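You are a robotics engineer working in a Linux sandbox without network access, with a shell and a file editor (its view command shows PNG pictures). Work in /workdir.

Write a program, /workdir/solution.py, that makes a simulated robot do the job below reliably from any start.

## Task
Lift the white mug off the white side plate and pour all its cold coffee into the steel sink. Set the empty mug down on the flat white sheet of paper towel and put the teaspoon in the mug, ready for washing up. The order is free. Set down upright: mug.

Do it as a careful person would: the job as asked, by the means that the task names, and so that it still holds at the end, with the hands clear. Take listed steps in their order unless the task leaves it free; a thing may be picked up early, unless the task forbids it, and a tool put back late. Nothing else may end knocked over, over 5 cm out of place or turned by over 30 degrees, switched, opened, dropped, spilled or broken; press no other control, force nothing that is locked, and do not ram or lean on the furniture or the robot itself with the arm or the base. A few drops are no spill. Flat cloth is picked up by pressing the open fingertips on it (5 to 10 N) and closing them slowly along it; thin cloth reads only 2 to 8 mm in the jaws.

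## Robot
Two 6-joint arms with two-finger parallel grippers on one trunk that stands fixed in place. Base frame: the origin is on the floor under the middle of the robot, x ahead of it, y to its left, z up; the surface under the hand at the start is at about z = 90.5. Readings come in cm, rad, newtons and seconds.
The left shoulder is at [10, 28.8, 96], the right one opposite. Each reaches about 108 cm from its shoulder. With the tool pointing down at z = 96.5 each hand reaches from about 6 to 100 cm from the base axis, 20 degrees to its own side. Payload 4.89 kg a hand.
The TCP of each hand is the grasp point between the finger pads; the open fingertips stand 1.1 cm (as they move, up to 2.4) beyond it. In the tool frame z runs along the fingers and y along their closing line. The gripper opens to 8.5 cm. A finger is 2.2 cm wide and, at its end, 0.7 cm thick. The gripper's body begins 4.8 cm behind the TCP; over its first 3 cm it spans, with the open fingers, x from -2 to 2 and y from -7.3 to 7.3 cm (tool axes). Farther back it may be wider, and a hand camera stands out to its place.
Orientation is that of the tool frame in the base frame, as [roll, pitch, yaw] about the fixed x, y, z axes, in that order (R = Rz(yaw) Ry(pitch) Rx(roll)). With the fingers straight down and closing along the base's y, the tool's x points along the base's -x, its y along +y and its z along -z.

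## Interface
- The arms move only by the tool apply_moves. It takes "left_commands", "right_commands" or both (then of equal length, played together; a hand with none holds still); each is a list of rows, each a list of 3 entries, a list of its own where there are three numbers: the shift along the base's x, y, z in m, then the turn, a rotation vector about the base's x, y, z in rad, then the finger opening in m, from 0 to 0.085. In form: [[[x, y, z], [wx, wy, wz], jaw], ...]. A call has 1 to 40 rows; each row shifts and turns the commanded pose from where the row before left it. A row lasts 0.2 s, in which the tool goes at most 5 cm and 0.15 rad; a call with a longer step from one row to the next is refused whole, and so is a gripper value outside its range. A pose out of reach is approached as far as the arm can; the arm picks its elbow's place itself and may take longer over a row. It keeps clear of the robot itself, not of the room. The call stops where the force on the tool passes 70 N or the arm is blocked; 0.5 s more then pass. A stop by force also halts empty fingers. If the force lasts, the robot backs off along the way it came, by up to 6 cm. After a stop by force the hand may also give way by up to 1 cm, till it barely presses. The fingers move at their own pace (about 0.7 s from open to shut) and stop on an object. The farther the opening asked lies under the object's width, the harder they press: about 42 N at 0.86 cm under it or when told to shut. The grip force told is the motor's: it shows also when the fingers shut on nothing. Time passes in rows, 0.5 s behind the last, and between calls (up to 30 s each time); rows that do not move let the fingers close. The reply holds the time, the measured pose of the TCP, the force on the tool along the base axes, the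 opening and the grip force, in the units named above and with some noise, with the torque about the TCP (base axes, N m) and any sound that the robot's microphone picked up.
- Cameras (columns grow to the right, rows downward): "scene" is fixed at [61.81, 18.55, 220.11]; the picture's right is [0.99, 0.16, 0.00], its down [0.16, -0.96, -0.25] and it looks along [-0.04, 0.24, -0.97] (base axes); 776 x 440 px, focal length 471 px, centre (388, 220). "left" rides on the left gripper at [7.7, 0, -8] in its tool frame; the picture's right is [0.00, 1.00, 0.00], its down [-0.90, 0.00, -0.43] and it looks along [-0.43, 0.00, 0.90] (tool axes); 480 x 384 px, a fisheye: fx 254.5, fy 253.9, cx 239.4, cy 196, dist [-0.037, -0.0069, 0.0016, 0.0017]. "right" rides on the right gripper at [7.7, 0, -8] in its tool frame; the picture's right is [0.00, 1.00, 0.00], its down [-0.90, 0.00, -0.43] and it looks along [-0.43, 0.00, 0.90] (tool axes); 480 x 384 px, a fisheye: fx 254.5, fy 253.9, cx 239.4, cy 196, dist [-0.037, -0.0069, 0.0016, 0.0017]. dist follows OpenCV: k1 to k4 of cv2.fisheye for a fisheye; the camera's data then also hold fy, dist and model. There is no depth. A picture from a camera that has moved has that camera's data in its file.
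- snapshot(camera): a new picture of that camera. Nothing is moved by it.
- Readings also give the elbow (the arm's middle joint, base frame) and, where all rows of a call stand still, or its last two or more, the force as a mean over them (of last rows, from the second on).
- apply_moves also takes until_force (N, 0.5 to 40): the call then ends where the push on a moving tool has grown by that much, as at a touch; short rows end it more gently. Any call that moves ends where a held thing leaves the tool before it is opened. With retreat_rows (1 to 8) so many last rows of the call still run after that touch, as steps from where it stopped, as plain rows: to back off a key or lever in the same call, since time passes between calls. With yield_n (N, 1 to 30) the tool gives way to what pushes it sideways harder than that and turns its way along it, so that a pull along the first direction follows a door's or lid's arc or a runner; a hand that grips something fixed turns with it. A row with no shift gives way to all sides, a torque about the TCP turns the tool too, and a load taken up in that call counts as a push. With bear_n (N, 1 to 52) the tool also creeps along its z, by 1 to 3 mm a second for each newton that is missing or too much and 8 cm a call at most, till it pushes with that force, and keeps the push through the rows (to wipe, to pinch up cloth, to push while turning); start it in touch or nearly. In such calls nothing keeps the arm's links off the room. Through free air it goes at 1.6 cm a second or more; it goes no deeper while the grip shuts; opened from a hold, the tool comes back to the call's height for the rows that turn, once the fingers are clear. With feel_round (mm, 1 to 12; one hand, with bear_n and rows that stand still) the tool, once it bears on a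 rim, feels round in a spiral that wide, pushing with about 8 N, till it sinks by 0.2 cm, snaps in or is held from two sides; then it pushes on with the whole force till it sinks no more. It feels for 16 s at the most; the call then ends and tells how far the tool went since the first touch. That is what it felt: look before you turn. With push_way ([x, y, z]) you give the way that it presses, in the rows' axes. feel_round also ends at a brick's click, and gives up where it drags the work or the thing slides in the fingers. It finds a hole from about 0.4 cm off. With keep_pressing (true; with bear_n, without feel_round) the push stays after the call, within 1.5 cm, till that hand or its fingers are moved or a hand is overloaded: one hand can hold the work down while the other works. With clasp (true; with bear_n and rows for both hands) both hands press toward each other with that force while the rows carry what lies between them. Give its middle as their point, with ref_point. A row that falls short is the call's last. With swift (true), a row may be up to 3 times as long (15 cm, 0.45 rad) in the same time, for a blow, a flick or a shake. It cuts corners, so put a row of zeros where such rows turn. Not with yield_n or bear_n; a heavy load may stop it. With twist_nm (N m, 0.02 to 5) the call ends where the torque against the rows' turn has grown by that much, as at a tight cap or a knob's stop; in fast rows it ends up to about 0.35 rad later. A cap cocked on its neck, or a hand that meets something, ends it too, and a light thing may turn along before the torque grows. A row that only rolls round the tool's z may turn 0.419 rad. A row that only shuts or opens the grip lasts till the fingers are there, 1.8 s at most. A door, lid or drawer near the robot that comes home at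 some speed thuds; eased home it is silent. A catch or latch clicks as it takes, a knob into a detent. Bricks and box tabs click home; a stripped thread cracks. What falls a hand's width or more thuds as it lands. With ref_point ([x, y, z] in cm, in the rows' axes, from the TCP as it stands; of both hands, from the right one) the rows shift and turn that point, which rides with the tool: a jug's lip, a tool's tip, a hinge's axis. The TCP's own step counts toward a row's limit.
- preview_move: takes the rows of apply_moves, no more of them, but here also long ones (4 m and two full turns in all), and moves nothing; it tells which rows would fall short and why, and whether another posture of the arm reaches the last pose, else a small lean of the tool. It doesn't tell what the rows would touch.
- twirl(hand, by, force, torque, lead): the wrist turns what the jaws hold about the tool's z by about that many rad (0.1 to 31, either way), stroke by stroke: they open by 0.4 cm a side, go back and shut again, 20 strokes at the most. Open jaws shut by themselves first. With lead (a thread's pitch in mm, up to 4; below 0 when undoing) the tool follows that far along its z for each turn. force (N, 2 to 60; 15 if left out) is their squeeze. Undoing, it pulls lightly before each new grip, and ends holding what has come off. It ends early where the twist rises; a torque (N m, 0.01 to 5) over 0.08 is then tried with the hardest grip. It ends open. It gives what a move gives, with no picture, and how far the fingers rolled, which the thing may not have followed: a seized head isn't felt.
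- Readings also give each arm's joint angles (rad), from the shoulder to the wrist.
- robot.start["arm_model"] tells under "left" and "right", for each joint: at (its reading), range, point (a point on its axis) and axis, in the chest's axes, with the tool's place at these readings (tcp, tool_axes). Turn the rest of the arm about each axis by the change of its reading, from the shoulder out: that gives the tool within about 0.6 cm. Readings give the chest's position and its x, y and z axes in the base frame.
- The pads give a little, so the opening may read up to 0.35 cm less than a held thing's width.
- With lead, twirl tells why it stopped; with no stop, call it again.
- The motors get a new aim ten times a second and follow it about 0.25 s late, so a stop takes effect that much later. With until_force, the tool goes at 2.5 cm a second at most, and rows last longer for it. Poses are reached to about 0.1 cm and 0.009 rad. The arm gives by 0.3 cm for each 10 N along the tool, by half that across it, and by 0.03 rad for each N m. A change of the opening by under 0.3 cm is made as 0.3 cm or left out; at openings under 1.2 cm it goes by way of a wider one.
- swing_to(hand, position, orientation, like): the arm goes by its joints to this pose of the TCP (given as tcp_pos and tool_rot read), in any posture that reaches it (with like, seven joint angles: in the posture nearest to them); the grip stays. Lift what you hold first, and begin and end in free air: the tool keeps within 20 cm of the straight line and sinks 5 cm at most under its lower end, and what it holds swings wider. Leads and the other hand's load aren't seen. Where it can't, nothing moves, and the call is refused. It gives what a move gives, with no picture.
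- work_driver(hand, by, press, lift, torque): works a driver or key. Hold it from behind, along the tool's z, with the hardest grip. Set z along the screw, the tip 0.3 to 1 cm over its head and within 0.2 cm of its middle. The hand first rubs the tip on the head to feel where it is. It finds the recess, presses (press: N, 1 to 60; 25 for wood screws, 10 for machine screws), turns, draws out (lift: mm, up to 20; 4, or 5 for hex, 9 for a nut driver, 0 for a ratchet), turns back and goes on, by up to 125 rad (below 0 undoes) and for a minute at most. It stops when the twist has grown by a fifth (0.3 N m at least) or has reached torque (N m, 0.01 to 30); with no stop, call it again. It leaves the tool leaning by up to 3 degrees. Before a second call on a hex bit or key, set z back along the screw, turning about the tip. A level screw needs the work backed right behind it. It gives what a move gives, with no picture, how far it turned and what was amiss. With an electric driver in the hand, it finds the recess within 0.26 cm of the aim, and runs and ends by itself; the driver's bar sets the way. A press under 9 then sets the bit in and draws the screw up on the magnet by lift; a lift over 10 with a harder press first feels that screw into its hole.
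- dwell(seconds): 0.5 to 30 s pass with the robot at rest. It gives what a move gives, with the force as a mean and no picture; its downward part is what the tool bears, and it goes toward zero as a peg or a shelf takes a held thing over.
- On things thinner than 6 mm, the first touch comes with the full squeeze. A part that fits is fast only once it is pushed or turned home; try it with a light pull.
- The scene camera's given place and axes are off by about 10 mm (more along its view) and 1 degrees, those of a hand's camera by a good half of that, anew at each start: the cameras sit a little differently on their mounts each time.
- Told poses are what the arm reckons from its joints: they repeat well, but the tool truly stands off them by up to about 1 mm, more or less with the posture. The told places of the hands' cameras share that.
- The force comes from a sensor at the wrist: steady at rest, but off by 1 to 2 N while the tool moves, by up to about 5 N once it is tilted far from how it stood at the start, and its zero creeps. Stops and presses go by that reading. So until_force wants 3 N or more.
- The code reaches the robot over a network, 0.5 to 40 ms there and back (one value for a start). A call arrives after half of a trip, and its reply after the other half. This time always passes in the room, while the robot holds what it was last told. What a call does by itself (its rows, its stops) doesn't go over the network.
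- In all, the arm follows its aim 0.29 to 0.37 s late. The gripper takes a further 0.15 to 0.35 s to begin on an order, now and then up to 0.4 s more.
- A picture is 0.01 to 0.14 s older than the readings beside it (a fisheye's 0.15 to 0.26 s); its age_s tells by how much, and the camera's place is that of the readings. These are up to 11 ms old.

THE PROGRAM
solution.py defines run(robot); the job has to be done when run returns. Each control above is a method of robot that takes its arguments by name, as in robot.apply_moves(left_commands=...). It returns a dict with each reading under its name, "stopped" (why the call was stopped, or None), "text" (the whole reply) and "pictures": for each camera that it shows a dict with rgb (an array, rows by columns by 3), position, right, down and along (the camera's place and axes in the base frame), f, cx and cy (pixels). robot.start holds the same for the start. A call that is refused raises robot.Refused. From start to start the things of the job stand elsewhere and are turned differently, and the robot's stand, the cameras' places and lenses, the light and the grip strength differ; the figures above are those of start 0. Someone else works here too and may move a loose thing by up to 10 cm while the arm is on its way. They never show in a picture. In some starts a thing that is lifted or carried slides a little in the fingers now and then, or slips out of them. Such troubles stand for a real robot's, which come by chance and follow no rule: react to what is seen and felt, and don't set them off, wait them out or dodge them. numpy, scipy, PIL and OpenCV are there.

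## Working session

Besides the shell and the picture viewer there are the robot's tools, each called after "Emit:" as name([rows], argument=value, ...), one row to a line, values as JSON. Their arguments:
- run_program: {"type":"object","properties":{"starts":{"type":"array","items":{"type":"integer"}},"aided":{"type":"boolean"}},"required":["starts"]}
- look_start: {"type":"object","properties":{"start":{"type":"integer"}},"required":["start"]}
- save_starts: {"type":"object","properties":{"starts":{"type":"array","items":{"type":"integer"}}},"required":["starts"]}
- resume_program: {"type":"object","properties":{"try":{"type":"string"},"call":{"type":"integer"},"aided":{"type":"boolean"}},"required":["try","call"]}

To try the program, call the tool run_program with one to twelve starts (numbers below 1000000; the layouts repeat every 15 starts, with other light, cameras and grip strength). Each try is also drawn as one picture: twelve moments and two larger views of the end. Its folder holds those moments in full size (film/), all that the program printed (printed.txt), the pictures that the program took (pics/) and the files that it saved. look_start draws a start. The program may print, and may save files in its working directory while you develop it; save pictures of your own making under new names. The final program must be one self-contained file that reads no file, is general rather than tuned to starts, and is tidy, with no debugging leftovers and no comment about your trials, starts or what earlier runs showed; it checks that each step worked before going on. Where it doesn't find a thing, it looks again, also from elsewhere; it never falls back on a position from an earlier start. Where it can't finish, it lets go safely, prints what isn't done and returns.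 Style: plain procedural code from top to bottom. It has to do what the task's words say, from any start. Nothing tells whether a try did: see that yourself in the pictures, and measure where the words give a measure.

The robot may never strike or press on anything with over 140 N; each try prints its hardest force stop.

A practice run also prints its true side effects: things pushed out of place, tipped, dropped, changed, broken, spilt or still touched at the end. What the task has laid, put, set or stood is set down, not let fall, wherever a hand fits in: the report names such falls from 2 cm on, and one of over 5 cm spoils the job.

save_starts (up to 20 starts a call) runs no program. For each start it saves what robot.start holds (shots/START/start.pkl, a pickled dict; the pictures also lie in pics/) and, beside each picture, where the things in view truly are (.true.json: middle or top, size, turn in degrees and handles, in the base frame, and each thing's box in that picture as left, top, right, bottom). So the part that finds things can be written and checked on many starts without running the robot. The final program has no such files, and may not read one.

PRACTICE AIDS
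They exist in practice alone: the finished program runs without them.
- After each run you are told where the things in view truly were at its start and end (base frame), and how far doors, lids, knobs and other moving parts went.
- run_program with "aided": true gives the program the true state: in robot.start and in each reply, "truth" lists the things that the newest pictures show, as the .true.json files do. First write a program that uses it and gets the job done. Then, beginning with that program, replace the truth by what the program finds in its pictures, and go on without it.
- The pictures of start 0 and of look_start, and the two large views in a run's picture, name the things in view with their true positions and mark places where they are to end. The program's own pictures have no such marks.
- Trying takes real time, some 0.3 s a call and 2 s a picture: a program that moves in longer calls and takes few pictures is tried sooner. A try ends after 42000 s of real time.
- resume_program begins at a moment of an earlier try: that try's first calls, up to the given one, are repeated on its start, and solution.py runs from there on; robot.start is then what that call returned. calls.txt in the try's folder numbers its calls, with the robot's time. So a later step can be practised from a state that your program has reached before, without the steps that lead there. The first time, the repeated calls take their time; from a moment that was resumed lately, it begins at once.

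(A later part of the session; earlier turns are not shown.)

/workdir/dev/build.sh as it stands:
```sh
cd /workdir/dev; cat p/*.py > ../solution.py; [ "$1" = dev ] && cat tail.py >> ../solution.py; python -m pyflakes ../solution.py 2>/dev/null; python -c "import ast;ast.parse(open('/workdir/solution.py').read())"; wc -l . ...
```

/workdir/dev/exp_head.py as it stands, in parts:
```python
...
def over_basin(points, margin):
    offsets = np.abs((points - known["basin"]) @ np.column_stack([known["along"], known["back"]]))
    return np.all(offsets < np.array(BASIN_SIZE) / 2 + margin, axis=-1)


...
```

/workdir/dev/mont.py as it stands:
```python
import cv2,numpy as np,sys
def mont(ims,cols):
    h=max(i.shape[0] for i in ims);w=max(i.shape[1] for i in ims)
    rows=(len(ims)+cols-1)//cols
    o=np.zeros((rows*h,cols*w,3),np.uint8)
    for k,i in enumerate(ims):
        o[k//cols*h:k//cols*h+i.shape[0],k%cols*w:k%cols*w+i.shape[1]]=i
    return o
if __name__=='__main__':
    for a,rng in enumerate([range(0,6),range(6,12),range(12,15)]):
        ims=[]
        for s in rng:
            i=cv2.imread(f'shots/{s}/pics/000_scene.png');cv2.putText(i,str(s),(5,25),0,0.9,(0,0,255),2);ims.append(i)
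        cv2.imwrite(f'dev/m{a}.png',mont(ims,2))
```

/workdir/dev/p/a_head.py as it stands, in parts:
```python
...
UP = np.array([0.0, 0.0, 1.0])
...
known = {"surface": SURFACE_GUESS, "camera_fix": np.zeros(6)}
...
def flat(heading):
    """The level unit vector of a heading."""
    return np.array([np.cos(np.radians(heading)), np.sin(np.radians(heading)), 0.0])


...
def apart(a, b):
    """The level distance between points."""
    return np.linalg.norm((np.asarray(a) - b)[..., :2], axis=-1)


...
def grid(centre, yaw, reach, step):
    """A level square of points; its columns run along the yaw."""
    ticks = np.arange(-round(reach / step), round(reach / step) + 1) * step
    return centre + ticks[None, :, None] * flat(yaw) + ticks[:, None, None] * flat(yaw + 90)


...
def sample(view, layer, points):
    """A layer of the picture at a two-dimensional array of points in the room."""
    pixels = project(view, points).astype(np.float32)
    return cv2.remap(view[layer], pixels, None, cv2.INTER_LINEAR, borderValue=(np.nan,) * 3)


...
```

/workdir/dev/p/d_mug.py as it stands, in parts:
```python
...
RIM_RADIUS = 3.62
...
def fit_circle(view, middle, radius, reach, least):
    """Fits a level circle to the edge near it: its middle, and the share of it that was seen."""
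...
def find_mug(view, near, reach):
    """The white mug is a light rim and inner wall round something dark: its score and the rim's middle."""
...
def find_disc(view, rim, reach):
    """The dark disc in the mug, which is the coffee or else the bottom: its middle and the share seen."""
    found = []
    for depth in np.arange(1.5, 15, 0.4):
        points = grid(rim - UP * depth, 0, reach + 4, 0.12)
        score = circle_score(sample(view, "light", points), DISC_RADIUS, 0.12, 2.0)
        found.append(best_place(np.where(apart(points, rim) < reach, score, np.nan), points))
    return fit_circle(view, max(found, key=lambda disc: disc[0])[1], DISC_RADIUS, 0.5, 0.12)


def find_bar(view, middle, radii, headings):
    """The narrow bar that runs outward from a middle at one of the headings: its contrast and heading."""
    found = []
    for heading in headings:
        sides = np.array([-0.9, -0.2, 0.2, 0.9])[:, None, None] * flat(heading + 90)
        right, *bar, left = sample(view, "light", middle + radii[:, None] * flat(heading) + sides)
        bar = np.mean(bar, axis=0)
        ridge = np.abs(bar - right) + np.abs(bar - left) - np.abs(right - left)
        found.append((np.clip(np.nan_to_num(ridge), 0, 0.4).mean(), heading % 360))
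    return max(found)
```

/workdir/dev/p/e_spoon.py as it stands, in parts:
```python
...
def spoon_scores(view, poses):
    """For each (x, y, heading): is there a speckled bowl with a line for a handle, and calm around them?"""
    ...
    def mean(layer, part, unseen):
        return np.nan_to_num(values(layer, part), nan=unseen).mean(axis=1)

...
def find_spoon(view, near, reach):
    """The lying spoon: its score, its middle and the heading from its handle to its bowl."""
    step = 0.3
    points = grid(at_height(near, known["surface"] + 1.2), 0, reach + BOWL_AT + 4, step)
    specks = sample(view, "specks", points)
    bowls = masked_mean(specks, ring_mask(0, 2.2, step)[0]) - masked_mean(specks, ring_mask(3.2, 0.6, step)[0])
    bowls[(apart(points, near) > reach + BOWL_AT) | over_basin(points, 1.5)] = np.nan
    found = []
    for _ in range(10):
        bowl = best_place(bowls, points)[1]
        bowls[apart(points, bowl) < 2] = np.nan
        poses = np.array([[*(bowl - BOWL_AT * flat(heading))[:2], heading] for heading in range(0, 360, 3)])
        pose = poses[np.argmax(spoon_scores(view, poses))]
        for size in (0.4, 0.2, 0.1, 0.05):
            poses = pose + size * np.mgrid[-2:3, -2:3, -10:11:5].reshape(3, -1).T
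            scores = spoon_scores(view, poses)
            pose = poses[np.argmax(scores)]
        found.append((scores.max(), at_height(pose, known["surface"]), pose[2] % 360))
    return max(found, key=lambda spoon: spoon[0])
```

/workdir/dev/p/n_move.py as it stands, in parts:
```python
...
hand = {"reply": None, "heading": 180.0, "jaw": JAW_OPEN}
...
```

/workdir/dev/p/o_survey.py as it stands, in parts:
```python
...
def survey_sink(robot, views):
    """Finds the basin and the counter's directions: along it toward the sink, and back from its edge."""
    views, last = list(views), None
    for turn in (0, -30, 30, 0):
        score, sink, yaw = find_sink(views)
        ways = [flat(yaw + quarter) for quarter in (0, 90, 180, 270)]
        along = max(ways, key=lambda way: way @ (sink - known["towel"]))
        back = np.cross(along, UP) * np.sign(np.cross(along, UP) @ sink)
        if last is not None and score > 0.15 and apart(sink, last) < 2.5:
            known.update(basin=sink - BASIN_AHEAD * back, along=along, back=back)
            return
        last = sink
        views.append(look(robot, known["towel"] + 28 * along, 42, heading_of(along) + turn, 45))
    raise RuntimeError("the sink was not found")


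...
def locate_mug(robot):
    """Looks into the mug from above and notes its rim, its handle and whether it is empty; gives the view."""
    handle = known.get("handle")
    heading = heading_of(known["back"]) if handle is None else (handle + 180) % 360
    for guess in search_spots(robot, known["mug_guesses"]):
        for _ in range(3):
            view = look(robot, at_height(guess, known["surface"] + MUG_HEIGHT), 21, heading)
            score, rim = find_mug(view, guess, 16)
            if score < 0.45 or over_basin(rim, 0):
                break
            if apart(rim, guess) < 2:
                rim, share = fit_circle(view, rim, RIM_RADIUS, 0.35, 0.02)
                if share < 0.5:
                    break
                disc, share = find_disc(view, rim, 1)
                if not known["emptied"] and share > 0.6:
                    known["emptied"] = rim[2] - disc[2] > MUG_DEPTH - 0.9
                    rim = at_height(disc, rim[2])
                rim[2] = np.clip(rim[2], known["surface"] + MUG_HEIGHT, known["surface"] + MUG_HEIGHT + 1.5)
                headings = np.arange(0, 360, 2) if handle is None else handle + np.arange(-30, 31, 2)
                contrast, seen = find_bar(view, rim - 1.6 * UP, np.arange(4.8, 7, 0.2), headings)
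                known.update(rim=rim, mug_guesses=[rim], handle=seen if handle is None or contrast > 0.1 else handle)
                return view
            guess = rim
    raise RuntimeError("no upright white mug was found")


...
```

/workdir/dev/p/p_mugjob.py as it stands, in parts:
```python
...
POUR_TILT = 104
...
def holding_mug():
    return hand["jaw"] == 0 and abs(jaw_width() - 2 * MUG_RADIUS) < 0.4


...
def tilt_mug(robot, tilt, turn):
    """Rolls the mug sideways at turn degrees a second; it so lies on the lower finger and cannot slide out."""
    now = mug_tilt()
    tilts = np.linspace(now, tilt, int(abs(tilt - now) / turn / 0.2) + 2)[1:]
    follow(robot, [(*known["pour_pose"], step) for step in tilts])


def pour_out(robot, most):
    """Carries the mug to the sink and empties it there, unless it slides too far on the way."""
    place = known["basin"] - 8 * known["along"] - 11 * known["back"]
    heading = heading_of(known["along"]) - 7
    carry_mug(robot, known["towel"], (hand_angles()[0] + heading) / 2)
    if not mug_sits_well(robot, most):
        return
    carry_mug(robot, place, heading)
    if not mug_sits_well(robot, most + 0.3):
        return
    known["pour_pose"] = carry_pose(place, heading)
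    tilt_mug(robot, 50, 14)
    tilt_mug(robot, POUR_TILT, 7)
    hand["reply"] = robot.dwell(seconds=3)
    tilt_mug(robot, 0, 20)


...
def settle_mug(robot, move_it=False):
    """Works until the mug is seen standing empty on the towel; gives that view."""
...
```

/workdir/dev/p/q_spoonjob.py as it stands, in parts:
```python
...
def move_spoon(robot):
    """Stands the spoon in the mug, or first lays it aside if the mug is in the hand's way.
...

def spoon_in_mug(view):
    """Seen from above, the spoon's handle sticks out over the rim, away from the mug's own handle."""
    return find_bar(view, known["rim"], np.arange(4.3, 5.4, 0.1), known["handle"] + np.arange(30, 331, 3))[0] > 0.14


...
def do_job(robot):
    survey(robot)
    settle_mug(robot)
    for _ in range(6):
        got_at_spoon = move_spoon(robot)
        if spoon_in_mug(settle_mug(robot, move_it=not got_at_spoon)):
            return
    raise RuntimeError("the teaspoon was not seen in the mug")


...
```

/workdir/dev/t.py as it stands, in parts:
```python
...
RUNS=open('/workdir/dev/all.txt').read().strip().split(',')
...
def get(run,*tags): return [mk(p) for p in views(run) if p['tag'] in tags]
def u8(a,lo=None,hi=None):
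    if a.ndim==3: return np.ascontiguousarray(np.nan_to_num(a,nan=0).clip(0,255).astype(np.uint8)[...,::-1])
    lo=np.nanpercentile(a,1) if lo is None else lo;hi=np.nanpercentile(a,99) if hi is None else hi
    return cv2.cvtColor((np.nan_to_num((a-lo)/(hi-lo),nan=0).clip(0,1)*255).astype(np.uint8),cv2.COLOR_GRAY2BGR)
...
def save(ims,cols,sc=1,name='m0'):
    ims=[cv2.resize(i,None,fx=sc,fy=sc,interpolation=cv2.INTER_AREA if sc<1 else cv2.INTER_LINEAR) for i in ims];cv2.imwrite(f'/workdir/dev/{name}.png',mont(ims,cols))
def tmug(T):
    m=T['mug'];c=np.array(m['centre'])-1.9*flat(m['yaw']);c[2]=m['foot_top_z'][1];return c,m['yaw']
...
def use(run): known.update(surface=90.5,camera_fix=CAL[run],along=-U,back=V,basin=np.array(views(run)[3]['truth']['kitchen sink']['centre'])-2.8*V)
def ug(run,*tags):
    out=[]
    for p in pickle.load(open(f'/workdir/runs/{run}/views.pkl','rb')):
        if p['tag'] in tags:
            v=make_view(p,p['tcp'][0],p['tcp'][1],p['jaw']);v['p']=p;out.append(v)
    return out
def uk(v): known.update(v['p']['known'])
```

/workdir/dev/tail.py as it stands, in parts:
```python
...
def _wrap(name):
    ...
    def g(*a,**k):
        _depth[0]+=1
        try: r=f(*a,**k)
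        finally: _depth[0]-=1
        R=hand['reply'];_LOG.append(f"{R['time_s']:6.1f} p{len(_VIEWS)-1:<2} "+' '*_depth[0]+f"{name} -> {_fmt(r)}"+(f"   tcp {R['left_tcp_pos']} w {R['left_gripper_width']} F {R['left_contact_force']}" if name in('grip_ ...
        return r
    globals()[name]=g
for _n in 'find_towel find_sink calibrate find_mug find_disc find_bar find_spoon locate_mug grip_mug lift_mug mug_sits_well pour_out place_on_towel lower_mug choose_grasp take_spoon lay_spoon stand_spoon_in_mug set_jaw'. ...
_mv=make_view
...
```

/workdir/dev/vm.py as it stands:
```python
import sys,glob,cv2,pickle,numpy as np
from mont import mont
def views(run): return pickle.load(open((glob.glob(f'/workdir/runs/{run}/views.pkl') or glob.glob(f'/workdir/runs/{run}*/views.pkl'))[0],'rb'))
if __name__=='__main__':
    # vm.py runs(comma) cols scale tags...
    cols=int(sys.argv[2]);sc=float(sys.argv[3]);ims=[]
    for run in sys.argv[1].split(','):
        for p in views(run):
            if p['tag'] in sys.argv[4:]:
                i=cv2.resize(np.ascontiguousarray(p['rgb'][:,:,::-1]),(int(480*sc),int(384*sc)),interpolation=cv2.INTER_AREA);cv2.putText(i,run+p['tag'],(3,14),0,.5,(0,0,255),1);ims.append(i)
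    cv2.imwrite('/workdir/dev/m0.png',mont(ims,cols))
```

View /workdir/dev/m0.png

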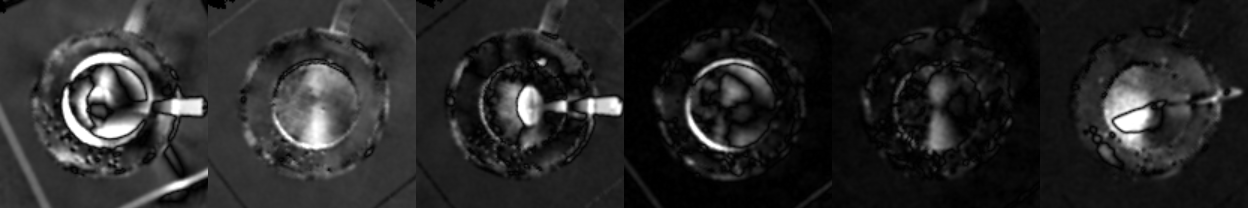

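```bash
cd /workdir/dev; python - <<'E'
import re
def sub(f,a,b):
    s=open(f).read();assert a in s,(f,a);open(f,'w').write(s.replace(a,b))
s=open('p/d_mug.py').read()
i=s.index('def find_bar')
s=s[:i]+'''def find_bar(view, middle, radii, headings):
    """The narrow bar that runs outward from a middle at one of the headings: its contrast and heading."""
    ways = np.array([flat(heading) for heading in headings])
    points = middle + radii[:, None, None] * ways
    right, bar, left = (sample(view, "light", points + side * np.cross(UP, ways)) for side in (-0.85, 0, 0.85))
    ridge = np.clip(np.nan_to_num(np.abs(bar - right) + np.abs(bar - left) - np.abs(right - left)), 0, 0.4)
    middle_of_bar = np.argmax(cv2.GaussianBlur(ridge, (0, 0), 2).mean(axis=0))
    return cv2.dilate(ridge, np.ones((1, 7))).mean(axis=0)[middle_of_bar], headings[middle_of_bar] % 360
'''
open('p/d_mug.py','w').write(s)
sub('p/e_spoon.py','''    found = []
    for _ in range(10):''','''
    def scores_of(poses):
        return spoon_scores(view, poses) * (apart(poses, near) < reach)

    found = []
    for _ in range(10):''')
sub('p/e_spoon.py','pose = poses[np.argmax(spoon_scores(view, poses))]','pose = poses[np.argmax(scores_of(poses))]')
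sub('p/e_spoon.py','scores = spoon_scores(view, poses)\n','scores = scores_of(poses)\n')
sub('p/o_survey.py','score > 0.15 and','score > 0.09 and')
sub('p/o_survey.py','if score < 0.45 or over_basin(rim, 0):','if score < 0.58 or over_basin(rim, 0):')
sub('p/o_survey.py','headings = np.arange(0, 360, 2) if handle is None else handle + np.arange(-30, 31, 2)','headings = np.arange(360) if handle is None else handle + np.arange(-30, 31)')
sub('p/p_mugjob.py','''    tilt_mug(robot, 50, 14)
    tilt_mug(robot, POUR_TILT, 7)
    hand["reply"] = robot.dwell(seconds=3)
''','''    tilt_mug(robot, 50, 14)
    if holding_mug():
        tilt_mug(robot, POUR_TILT, 7)
        hand["reply"] = robot.dwell(seconds=3)
''')
sub('p/q_spoonjob.py','''def spoon_in_mug(view):
    """Seen from above, the spoon's handle sticks out over the rim, away from the mug's own handle."""
    return find_bar(view, known["rim"], np.arange(4.3, 5.4, 0.1), known["handle"] + np.arange(30, 331, 3))[0] > 0.14
''','''def bar_over_rim(view):
    """How clearly something narrow sticks out over the rim, away from the mug's own handle."""
    return find_bar(view, known["rim"], np.arange(4.3, 5.2, 0.1), known["handle"] + np.arange(28, 333))[0]
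''')
sub('p/q_spoonjob.py','''    settle_mug(robot)
    for _ in range(6):
        got_at_spoon = move_spoon(robot)
        if spoon_in_mug(settle_mug(robot, move_it=not got_at_spoon)):
''','''    without_spoon = bar_over_rim(settle_mug(robot))
    for _ in range(8):
        got_at_spoon = move_spoon(robot)
        if bar_over_rim(settle_mug(robot, move_it=not got_at_spoon)) > max(without_spoon + 0.1, 0.17):
''')
sub('tail.py',"w {R['left_gripper_width']} F","w {R['left_gripper_width']} g {R['left_grasp_force']} F")
sub('tail.py',"mug_sits_well pour_out","mug_sits_well tilt_mug mug_tilt pour_out")
E
cat > x1.py <<'E'
exec(open('t.py').read())
def test(v,rim,h):
    a=find_bar(v,rim,np.arange(4.3,5.2,.1),h+np.arange(28,333.))[0]
    c,s=find_bar(v,rim-1.6*UP,np.arange(4.8,7,.2),h+np.arange(-30,31))
    return f"{a:.2f} h {c:.2f} {(s-h+180)%360-180:3.0f}"
for run in RUNS:
    use(run);o=[]
    v=get(run,'mug0')[0];m,h=tmug(v['p']['truth']);c,s=find_bar(v,m-1.6*UP,np.arange(4.8,7,.2),np.arange(360));o.append(f"{c:.2f} {(s-h+180)%360-180:3.0f}")
    for v in get(run,'set0','end0'):
        m,h=tmug(v['p']['truth']);o.append(test(v,m,h))
    print(run[9:].ljust(2),' | '.join(o))
for run,tags in (('011_start15',('p29','p36')),('012_start19',('p14','p18','p25')),('012_start21',('p15','p19','p23','p34'))):
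    o=[]
    for v in ug(run,*tags):
        uk(v);s,c=find_mug(v,known['mug_guesses'][0],5);c,_=fit_circle(v,c,RIM_RADIUS,.35,.02);o.append(test(v,c,290))
    print(run[9:],' | '.join(o))
for v in ug('012_start21','p22','p26'): uk(v);print(find_spoon(v,known['spoon'][0],2))
E
python x1.py
```

```text
0  0.40  -3 | 0.02 h 0.25   3 | 0.38 h 0.25   3
1  0.40  -1
2  0.40  -5 | 0.03 h 0.16   6 | 0.40 h 0.14   6
3  0.40  -2 | 0.11 h 0.22   3 | 0.40 h 0.14   4
4  0.40   0 | 0.03 h 0.21   4 | 0.39 h 0.22   4
5  0.40  -1 | 0.12 h 0.38   3 | 0.40 h 0.37   4
6  0.40  -3 | 0.06 h 0.38   3 | 0.40 h 0.37   2
7  0.40  -2 | 0.05 h 0.11   5 | 0.40 h 0.10 -10
8  0.39  -2 | 0.01 h 0.22   4 | 0.40 h 0.23   3
9  0.40  -1 | 0.02 h 0.22   1 | 0.40 h 0.27   3
10 0.40  -2 | 0.08 h 0.28   3 | 0.40 h 0.33   3
11 0.40  -3 | 0.06 h 0.23   3 | 0.40 h 0.24   4
12 0.40  -2 | 0.08 h 0.40   3 | 0.40 h 0.40   2
13 0.38  -2 | 0.05 h 0.27   3 | 0.40 h 0.32   3
14 0.40  -1 | 0.09 h 0.30   3 | 0.40 h 0.31   4
15 0.20 h 0.14   4 | 0.40 h 0.10  30
19 0.16 h 0.25   4 | 0.12 h 0.27   3 | 0.40 h 0.21   3
21 0.06 h 0.21   6 | 0.04 h 0.26   6 | 0.04 h 0.18   6 | 0.24 h 0.21   6
(np.float32(0.43302205), array([49.65928813, 41.09834043, 90.25478491]), np.float64(138.0))
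(np.float32(0.45273075), array([49.76197932, 41.29564924, 90.25478491]), np.float64(140.25))
```

```bash
cd /workdir/dev; sed -i 's/handle is None or contrast > 0.1 else/handle is None or contrast > 0.18 else/' p/o_survey.py; bash build.sh dev
```

```text
1014 ../solution.py
```

Emit:
run_program(starts=[16,17,18,20,24,25])

```text
start 16: the program ran to its end; ended at 181 s after 92 calls; force stops 0; side effects: none; picture: runs/019_start16/film.png
truly, at the start (base frame, cm): mug middle [85.7, 19.2, 96.4], turned -135.0 degrees; kitchen sink middle [45.3, 82.1, 70.8], turned -45.0 degrees; paper towel middle [70.7, 38.9, 90.5], its own corners [[68.8, 52.2, 90.5], [57.4, 37.0, 90.5], [72.6, 25.6, 90.5], [84.0, 40.8, 90.5]], 100% lying open; teaspoon middle [63.4, 27.9, 91.2], turned -34.0 degrees; copier copy key middle [41.0, -48.1, 110.2], slid to -0.0 (shut 0.0, open 0.2); copier scan key middle [37.8, -51.3, 110.2], slid to -0.0 (shut 0.0, open 0.2); copier clean key middle [40.2, -47.3, 107.0], slid to -0.0 (shut 0.0, open 0.2); copier stop key middle [37.0, -50.5, 107.0], slid to -0.0 (shut 0.0, open 0.2); copier lid middle [61.5, -56.5, 116.4], turned to -0.0 degrees (shut 0.0, open 43.0); copier ink door middle [30.9, -57.6, 100.9], turned to 0.0 degrees (shut 0.0, open 105.0); copier middle [57.2, -58.6, 101.9], turned -135.0 degrees; ink cartridge middle [35.7, -62.6, 100.3], turned -135.0 degrees; copier paper drawer middle [53.5, -54.9, 93.3], slid to 0.0 (shut 0.0, open 28.0); paper stack middle [56.6, -58.0, 92.9], turned -135.0 degrees; tumbler middle [79.2, 63.6, 96.3], turned -135.0 degrees
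truly, at the end (base frame, cm): mug middle [71.5, 37.3, 95.8], turned -66.0 degrees; kitchen sink middle [45.3, 82.1, 70.8], turned -45.0 degrees; paper towel middle [70.7, 38.9, 90.5], its own corners [[68.8, 52.2, 90.5], [57.4, 37.0, 90.5], [72.6, 25.6, 90.5], [84.0, 40.8, 90.5]], 100% lying open; teaspoon middle [72.2, 39.1, 97.5], turned 179.0 degrees; copier copy key middle [41.0, -48.1, 110.2], slid to -0.0 (shut 0.0, open 0.2); copier scan key middle [37.8, -51.3, 110.2], slid to -0.0 (shut 0.0, open 0.2); copier clean key middle [40.2, -47.3, 107.0], slid to -0.0 (shut 0.0, open 0.2); copier stop key middle [37.0, -50.5, 107.0], slid to -0.0 (shut 0.0, open 0.2); copier lid middle [61.5, -56.5, 116.4], turned to -0.0 degrees (shut 0.0, open 43.0); copier ink door middle [30.9, -57.6, 100.9], turned to 0.0 degrees (shut 0.0, open 105.0); copier middle [57.2, -58.6, 101.9], turned -135.0 degrees; paper towel roll middle [92.1, 59.5, 105.7], turned -135.0 degrees; paper towel stand middle [92.1, 59.5, 108.8], turned -135.0 degrees; side plate middle [87.0, 20.5, 91.5], turned -135.0 degrees; ink cartridge middle [35.7, -62.6, 100.3], turned -135.0 degrees; mug middle [98.9, 39.7, 95.8], turned -45.0 degrees
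truly, parts that move: copier copy key slides from 0 (shut) to 2 (open) mm: -0 at the start, -0 to -0 on the way, -0 at the end; copier scan key slides from 0 (shut) to 2 (open) mm: -0 at the start, -0 to -0 on the way, -0 at the end; copier clean key slides from 0 (shut) to 2 (open) mm: -0 at the start, -0 to -0 on the way, -0 at the end; copier stop key slides from 0 (shut) to 2 (open) mm: -0 at the start, -0 to -0 on the way, -0 at the end; copier lid turns from 0 (shut) to 43 (open) degrees: -0 at the start, -0 to -0 on the way, -0 at the end; copier ink door turns from 0 (shut) to 105 (open) degrees: 0 at the start, 0 to 0 on the way, 0 at the end; copier paper drawer slides from 0 (shut) to 280 (open) mm: 0 at the start, 0 to 0 on the way, 0 at the end
Done: the mug stands empty on the paper towel, with the teaspoon in it.
pictures 23 grips 1 spoon takes 1

start 17: the program ran to its end; ended at 169 s after 93 calls; force stops 0; side effects: none; picture: runs/019_start17/film.png
truly, at the start (base frame, cm): mug middle [82.1, 22.7, 96.4], turned -135.0 degrees; kitchen sink middle [41.8, 85.6, 70.8], turned -45.0 degrees; paper towel middle [67.2, 42.4, 90.5], its own corners [[65.3, 55.7, 90.5], [53.9, 40.6, 90.5], [69.0, 29.1, 90.5], [80.5, 44.3, 90.5]], 100% lying open; teaspoon middle [52.3, 42.6, 91.2], turned 21.0 degrees
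truly, at the end (base frame, cm): mug middle [68.9, 41.4, 95.8], turned -70.0 degrees; kitchen sink middle [41.8, 85.6, 70.8], turned -45.0 degrees; paper towel middle [67.2, 42.4, 90.5], its own corners [[65.3, 55.7, 90.5], [53.9, 40.6, 90.5], [69.0, 29.1, 90.5], [80.5, 44.3, 90.5]], 100% lying open; teaspoon middle [70.0, 43.2, 97.6], turned -180.0 degrees; paper towel roll middle [88.5, 63.1, 105.7], turned -135.0 degrees; paper towel stand middle [88.5, 63.1, 108.8], turned -135.0 degrees; side plate middle [83.4, 24.1, 91.5], turned -135.0 degrees; mug middle [95.4, 43.2, 95.8], turned -45.0 degrees; tumbler middle [75.6, 67.2, 96.3], turned -135.0 degrees; sweetener box middle [105.4, 34.7, 94.0], turned -105.0 degrees
truly, parts that move: pod coffee maker lid turns from 0 (shut) to 80 (open) degrees: -0 at the start, -0 to -0 on the way, -0 at the end; kitchen sink faucet lever turns from 0 (shut) to 28 (open) degrees: -0 at the start, -0 to -0 on the way, -0 at the end
Done: the mug stands empty on the paper towel, with the teaspoon in it.
pictures 23 grips 1 spoon takes 1

start 18: the program ran to its end; ended at 274 s after 175 calls; force stops 0; side effects: none; picture: runs/019_start18/film.png
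truly, at the start (base frame, cm): mug middle [85.7, 19.2, 96.4], turned -135.0 degrees; kitchen sink middle [45.3, 82.1, 70.8], turned -45.0 degrees; paper towel middle [70.7, 38.9, 90.5], its own corners [[68.8, 52.2, 90.5], [57.4, 37.0, 90.5], [72.6, 25.6, 90.5], [84.0, 40.8, 90.5]], 100% lying open; teaspoon middle [56.4, 42.7, 91.2], turned 155.0 degrees; copier copy key middle [41.0, -48.1, 110.2], slid to -0.0 (shut 0.0, open 0.2); copier scan key middle [37.9, -51.3, 110.2], slid to -0.0 (shut 0.0, open 0.2); copier clean key middle [40.2, -47.3, 107.0], slid to -0.0 (shut 0.0, open 0.2); copier stop key middle [37.0, -50.5, 107.0], slid to -0.0 (shut 0.0, open 0.2); copier lid middle [61.5, -56.4, 116.4], turned to -0.0 degrees (shut 0.0, open 43.0); copier ink door middle [30.9, -57.6, 100.9], turned to 0.0 degrees (shut 0.0, open 105.0); copier middle [57.2, -58.6, 101.9], turned -135.0 degrees; ink cartridge middle [35.7, -62.6, 100.3], turned -135.0 degrees; copier paper drawer middle [53.5, -54.9, 93.3], slid to 0.0 (shut 0.0, open 28.0); paper stack middle [56.6, -58.0, 92.9], turned -135.0 degrees
truly, at the end (base frame, cm): mug middle [75.5, 37.1, 95.8], turned -68.0 degrees; kitchen sink middle [45.3, 82.1, 70.8], turned -45.0 degrees; paper towel middle [70.7, 38.9, 90.5], its own corners [[68.8, 52.2, 90.5], [57.4, 37.0, 90.5], [72.6, 25.6, 90.5], [84.0, 40.8, 90.5]], 100% lying open; teaspoon middle [76.5, 38.6, 97.7], turned -154.0 degrees; copier copy key middle [41.0, -48.1, 110.2], slid to -0.0 (shut 0.0, open 0.2); copier scan key middle [37.9, -51.3, 110.2], slid to -0.0 (shut 0.0, open 0.2); copier clean key middle [40.2, -47.3, 107.0], slid to -0.0 (shut 0.0, open 0.2); copier stop key middle [37.0, -50.5, 107.0], slid to -0.0 (shut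 0.0, open 0.2); copier lid middle [61.5, -56.4, 116.4], turned to -0.0 degrees (shut 0.0, open 43.0); copier ink door middle [30.9, -57.6, 100.9], turned to 0.0 degrees (shut 0.0, open 105.0); copier middle [57.2, -58.6, 101.9], turned -135.0 degrees; ink cartridge middle [35.7, -62.6, 100.3], turned -135.0 degrees; tumbler middle [79.2, 63.7, 96.3], turned -135.0 degrees; copier paper drawer middle [53.5, -54.9, 93.3], slid to 0.0 (shut 0.0, open 28.0); dish soap middle [75.1, 84.4, 100.5], turned -45.0 degrees; paper stack middle [56.6, -58.0, 92.9], turned -135.0 degrees
truly, parts that move: copier copy key slides from 0 (shut) to 2 (open) mm: -0 at the start, -0 to -0 on the way, -0 at the end; copier scan key slides from 0 (shut) to 2 (open) mm: -0 at the start, -0 to -0 on the way, -0 at the end; copier clean key slides from 0 (shut) to 2 (open) mm: -0 at the start, -0 to -0 on the way, -0 at the end; copier stop key slides from 0 (shut) to 2 (open) mm: -0 at the start, -0 to -0 on the way, -0 at the end; copier lid turns from 0 (shut) to 43 (open) degrees: -0 at the start, -0 to -0 on the way, -0 at the end; copier ink door turns from 0 (shut) to 105 (open) degrees: 0 at the start, 0 to 0 on the way, 0 at the end; copier paper drawer slides from 0 (shut) to 280 (open) mm: 0 at the start, 0 to 0 on the way, 0 at the end
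Gave up, as the teaspoon was not found. Not done: putting the teaspoon in the mug
pictures 40 grips 1 spoon takes 3

start 20: the program ran to its end; ended at 163 s after 88 calls; force stops 0; side effects: none; picture: runs/019_start20/film.png
truly, at the start (base frame, cm): mug middle [82.1, 22.7, 96.4], turned -135.0 degrees; kitchen sink middle [41.8, 85.6, 70.8], turned -45.0 degrees; paper towel middle [67.2, 42.4, 90.5], its own corners [[65.3, 55.7, 90.5], [53.9, 40.6, 90.5], [69.0, 29.1, 90.5], [80.5, 44.3, 90.5]], 100% lying open; teaspoon middle [52.7, 41.2, 91.2], turned 62.0 degrees; copier copy key middle [37.5, -44.6, 110.2], slid to -0.0 (shut 0.0, open 0.2); copier scan key middle [34.3, -47.7, 110.2], slid to -0.0 (shut 0.0, open 0.2); copier lid middle [58.0, -52.9, 116.4], turned to -0.0 degrees (shut 0.0, open 43.0); copier clean key middle [36.7, -43.7, 107.0], slid to -0.0 (shut 0.0, open 0.2); copier stop key middle [33.5, -46.9, 107.0], slid to -0.0 (shut 0.0, open 0.2); copier middle [53.6, -55.0, 101.9], turned -135.0 degrees; copier ink door middle [27.3, -54.1, 100.9], turned to 0.0 degrees (shut 0.0, open 105.0); ink cartridge middle [32.2, -59.0, 100.3], turned -135.0 degrees; copier paper drawer middle [50.0, -51.4, 93.3], slid to 0.0 (shut 0.0, open 28.0); paper stack middle [53.0, -54.4, 92.9], turned -135.0 degrees
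truly, at the end (base frame, cm): mug middle [67.3, 42.0, 95.8], turned -70.0 degrees; kitchen sink middle [41.8, 85.6, 70.8], turned -45.0 degrees; paper towel middle [67.2, 42.4, 90.5], its own corners [[65.2, 55.7, 90.5], [53.9, 40.4, 90.5], [69.1, 29.1, 90.5], [80.5, 44.3, 90.5]], 100% lying open; teaspoon middle [68.2, 43.7, 97.5], turned -179.0 degrees; copier copy key middle [37.5, -44.6, 110.2], slid to -0.0 (shut 0.0, open 0.2); copier scan key middle [34.3, -47.7, 110.2], slid to -0.0 (shut 0.0, open 0.2); copier lid middle [58.0, -52.9, 116.4], turned to -0.0 degrees (shut 0.0, open 43.0); copier clean key middle [36.7, -43.7, 107.0], slid to -0.0 (shut 0.0, open 0.2); copier stop key middle [33.5, -46.9, 107.0], slid to -0.0 (shut 0.0, open 0.2); copier middle [53.6, -55.0, 101.9], turned -135.0 degrees; paper towel roll middle [88.5, 63.1, 105.7], turned -135.0 degrees; copier ink door middle [27.3, -54.1, 100.9], turned to 0.0 degrees (shut 0.0, open 105.0); ink cartridge middle [32.2, -59.0, 100.3], turned -135.0 degrees; paper towel stand middle [88.5, 63.1, 108.8], turned -135.0 degrees; side plate middle [83.4, 24.1, 91.5], turned -135.0 degrees; mug middle [95.4, 43.2, 95.8], turned -45.0 degrees
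truly, parts that move: copier copy key slides from 0 (shut) to 2 (open) mm: -0 at the start, -0 to -0 on the way, -0 at the end; copier scan key slides from 0 (shut) to 2 (open) mm: -0 at the start, -0 to -0 on the way, -0 at the end; copier lid turns from 0 (shut) to 43 (open) degrees: -0 at the start, -0 to -0 on the way, -0 at the end; copier clean key slides from 0 (shut) to 2 (open) mm: -0 at the start, -0 to -0 on the way, -0 at the end; copier stop key slides from 0 (shut) to 2 (open) mm: -0 at the start, -0 to -0 on the way, -0 at the end; copier ink door turns from 0 (shut) to 105 (open) degrees: 0 at the start, 0 to 0 on the way, 0 at the end; copier paper drawer slides from 0 (shut) to 280 (open) mm: 0 at the start, 0 to 0 on the way, 0 at the end; kitchen sink faucet lever turns from 0 (shut) to 28 (open) degrees: -0 at the start, -0 to -0 on the way, -0 at the end
Done: the mug stands empty on the paper towel, with the teaspoon in it.
pictures 22 grips 1 spoon takes 1

start 24: the program ran to its end; ended at 179 s after 89 calls; force stops 0; side effects: none; picture: runs/019_start24/film.png
truly, at the start (base frame, cm): mug middle [89.2, 15.7, 96.4], turned -135.0 degrees; kitchen sink middle [48.9, 78.6, 70.8], turned -45.0 degrees; paper towel middle [74.2, 35.4, 90.5], its own corners [[72.4, 48.7, 90.5], [60.9, 33.5, 90.5], [76.1, 22.1, 90.5], [87.5, 37.2, 90.5]], 100% lying open; teaspoon middle [65.1, 23.1, 91.2], turned -30.0 degrees
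truly, at the end (base frame, cm): mug middle [74.8, 33.9, 95.8], turned -67.0 degrees; kitchen sink middle [48.9, 78.6, 70.8], turned -45.0 degrees; paper towel middle [74.2, 35.4, 90.5], its own corners [[72.4, 48.7, 90.5], [60.9, 33.5, 90.5], [76.1, 22.1, 90.5], [87.5, 37.3, 90.5]], 100% lying open; teaspoon middle [75.6, 35.7, 97.5], turned 178.0 degrees; paper towel roll middle [95.6, 56.0, 105.7], turned -135.0 degrees; paper towel stand middle [95.6, 56.0, 108.8], turned -135.0 degrees; side plate middle [90.5, 17.0, 91.5], turned -135.0 degrees; mug middle [102.4, 36.2, 95.8], turned -45.0 degrees; tumbler middle [82.7, 60.1, 96.3], turned -135.0 degrees; sweetener box middle [112.4, 27.6, 94.0], turned -105.0 degrees
truly, parts that move: dispenser spigot lever turns from 0 (shut) to 50 (open) degrees: 0 at the start, 0 to 0 on the way, 0 at the end; kitchen sink faucet lever turns from 0 (shut) to 28 (open) degrees: -0 at the start, -0 to -0 on the way, -0 at the end
Done: the mug stands empty on the paper towel, with the teaspoon in it.
pictures 22 grips 1 spoon takes 1

start 25: the program ran to its end; ended at 219 s after 113 calls; force stops 0; side effects: none; picture: runs/019_start25/film.png
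truly, at the start (base frame, cm): mug middle [85.7, 19.2, 96.4], turned -135.0 degrees; kitchen sink middle [45.3, 82.1, 70.8], turned -45.0 degrees; paper towel middle [70.7, 38.9, 90.5], its own corners [[68.8, 52.2, 90.5], [57.4, 37.0, 90.5], [72.6, 25.6, 90.5], [84.0, 40.8, 90.5]], 100% lying open; teaspoon middle [67.5, 26.3, 91.2], turned -78.0 degrees
truly, at the end (base frame, cm): mug middle [74.6, 38.8, 95.8], turned -67.0 degrees; kitchen sink middle [45.3, 82.1, 70.8], turned -45.0 degrees; paper towel middle [70.7, 38.9, 90.5], its own corners [[68.8, 52.2, 90.5], [57.4, 37.0, 90.5], [72.6, 25.6, 90.5], [84.0, 40.8, 90.5]], 100% lying open; teaspoon middle [75.4, 40.5, 97.6], turned 171.0 degrees; paper towel roll middle [92.1, 59.6, 105.7], turned -135.0 degrees; paper towel stand middle [92.1, 59.6, 108.8], turned -135.0 degrees; mug middle [98.9, 39.7, 95.8], turned -45.0 degrees; side plate middle [87.0, 20.5, 91.5], turned -135.0 degrees; tumbler middle [79.2, 63.7, 96.3], turned -135.0 degrees; sweetener box middle [108.9, 31.1, 94.0], turned -105.0 degrees
truly, parts that move: kitchen sink faucet lever turns from 0 (shut) to 28 (open) degrees: -0 at the start, -0 to -0 on the way, -0 at the end
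Done: the mug stands empty on the paper towel, with the teaspoon in it.
pictures 27 grips 1 spoon takes 2
```

```bash
cd /workdir; cp solution.py dev/sol_v2.py; sed -n '/e True/,$p' runs/019_start18/log.txt | cut -c1-130 | grep -v "find_disc\|find_towel\|find_mug" | head -60; grep -h "mug_tilt\|STOP.*reach" runs/019_start*/log.txt | awk '{printf "%s ", $NF}'
```

```text
 107.9 p15 locate_mug -> view rim [74.90 38.91 100.94] h 290.5213214760579 e True
 107.9 p15 find_bar -> (0.13 327.52)
 111.5 p16 find_spoon -> (0.79 [56.55 42.66 90.44] 154.25)
 111.5 p16 choose_grasp -> 154.25
 115.2 p17  find_spoon -> (0.75 [56.60 42.62 90.44] 154.50)
 121.4 p18  find_spoon -> (0.58 [56.15 42.84 90.44] 153.75)
 125.7     STOP stopped in row 8 (left hand): the force on the tool changed  [58.73, 41.63, 93.13] []
 128.4 p18  set_jaw -> None   tcp [58.71, 41.63, 93.23] w 0.77 g 20.7 F [-1.1, -2.1, 0.8]
 132.2     STOP stopped in row 9 (left hand): the held thing left the tool;  [58.69, 41.6, 107.28] []
 132.2 p18 take_spoon -> False   tcp [58.69, 41.6, 107.28] w 0.0 g 17.1 F [-1.2, -1.6, -0.1]
 135.6 p19  find_bar -> (0.18 289.52)
 135.6 p19 locate_mug -> view rim [74.86 38.91 100.94] h 289.5213214760579 e True
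 135.6 p19 find_bar -> (0.18 206.52)
 139.0 p20 find_spoon -> (0.48 [64.15 40.54 90.44] 127.00)
 141.4 p21 find_spoon -> (0.65 [64.35 40.46 90.44] 127.50)
 141.4 p21 choose_grasp -> None
 141.4 p21 choose_grasp -> 127.50
 144.7 p22  find_spoon -> (0.69 [64.34 40.44 90.44] 128.50)
 150.9 p23  find_spoon -> (0.56 [64.29 40.54 90.44] 127.75)
 154.9     STOP stopped in row 8 (left hand): the force on the tool changed  [64.95, 39.69, 92.97] []
 157.8 p23  set_jaw -> None   tcp [64.92, 39.7, 93.09] w 0.71 g 20.7 F [0.3, -0.9, -0.1]
 161.8 p23 take_spoon -> True   tcp [64.92, 39.69, 107.4] w 0.71 g 20.7 F [0.6, -0.7, -1.4]
 172.3     STOP stopped in row 10 (left hand): the force on the tool changed [56.52, 30.22, 93.04] []
 174.1 p23  set_jaw -> None   tcp [56.52, 30.22, 93.04] w 2.99 g 0.1 F [0.2, -1.0, 0.3]
 176.9 p23 lay_spoon -> None
 180.1 p24  find_bar -> (0.14 289.52)
 180.1 p24 locate_mug -> view rim [74.85 38.91 100.94] h 289.5213214760579 e True
 180.1 p24 find_bar -> (0.15 328.52)
 183.7 p25 find_spoon -> (0.77 [55.38 30.66 90.44] 156.75)
 183.7 p25 choose_grasp -> 156.75
 187.5 p26  find_spoon -> (0.76 [55.33 30.64 90.44] 156.75)
 193.7 p27  find_spoon -> (0.57 [55.18 30.74 90.44] 156.50)
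 198.0     STOP stopped in row 9 (left hand): the force on the tool changed  [57.78, 29.61, 93.1] []
 200.8 p27  set_jaw -> None   tcp [57.79, 29.6, 93.23] w 0.77 g 21.6 F [-0.9, -1.9, 0.3]
 204.8 p27 take_spoon -> True   tcp [57.76, 29.61, 107.45] w 0.77 g 20.4 F [-1.5, -1.8, -0.8]
 219.9     STOP stopped in row 14 (left hand): the force on the tool changed [75.18, 38.87, 100.95] []
 222.6 p30  set_jaw -> None   tcp [75.18, 38.86, 100.98] w 2.01 g 0.0 F [1.4, 1.0, -1.0]
 227.8 p30 stand_spoon_in_mug -> None
 233.6 p31  find_bar -> (0.19 289.52)
 233.6 p31 locate_mug -> view rim [74.79 38.89 100.94] h 289.5213214760579 e True
 233.6 p31 find_bar -> (0.22 3.52)
 237.4 p32 find_spoon -> (0.16 [52.60 46.06 90.44] 217.50)
 243.2 p33 find_spoon -> (0.20 [46.01 22.31 90.44] 208.50)
 252.1 p34 find_spoon -> (0.15 [51.23 26.09 90.44] 222.00)
 255.3 p35 find_spoon -> (0.26 [82.23 32.49 90.44] 114.25)
 259.4 p36 find_spoon -> (0.16 [77.14 36.48 90.44] 86.50)
 262.6 p37 find_spoon -> (0.23 [75.62 42.46 90.44] 139.25)
 268.3 p38 find_spoon -> (0.16 [36.25 37.63 90.44] 100.25)
 271.5 p39 find_spoon -> (0.05 [69.46 62.90 90.44] 216.00)
0.32 50.08 103.90 0.07 50.01 104.10 0.08 50.01 103.93 0.10 49.74 104.38 0.25 50.02 104.18 0.24 49.81 104.38 
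```

```bash
cd /workdir/dev; cat > x1.py <<'E'
exec(open('t.py').read())
ims=[]
for run,tags in (('019_start18',('p15','p19','p31')),('012_start21',('p34',)),('011_start15',('p29',)),('012_start19',('p14',))):
  for v in ug(run,*tags):
    uk(v);s,c=find_mug(v,known['mug_guesses'][0],5)
    ims.append(u8(sample(v,'rgb',grid(c,0,8,.05)[::-1])))
save(ims,6,.75)
E
python x1.py
```

```text
(no output)
```

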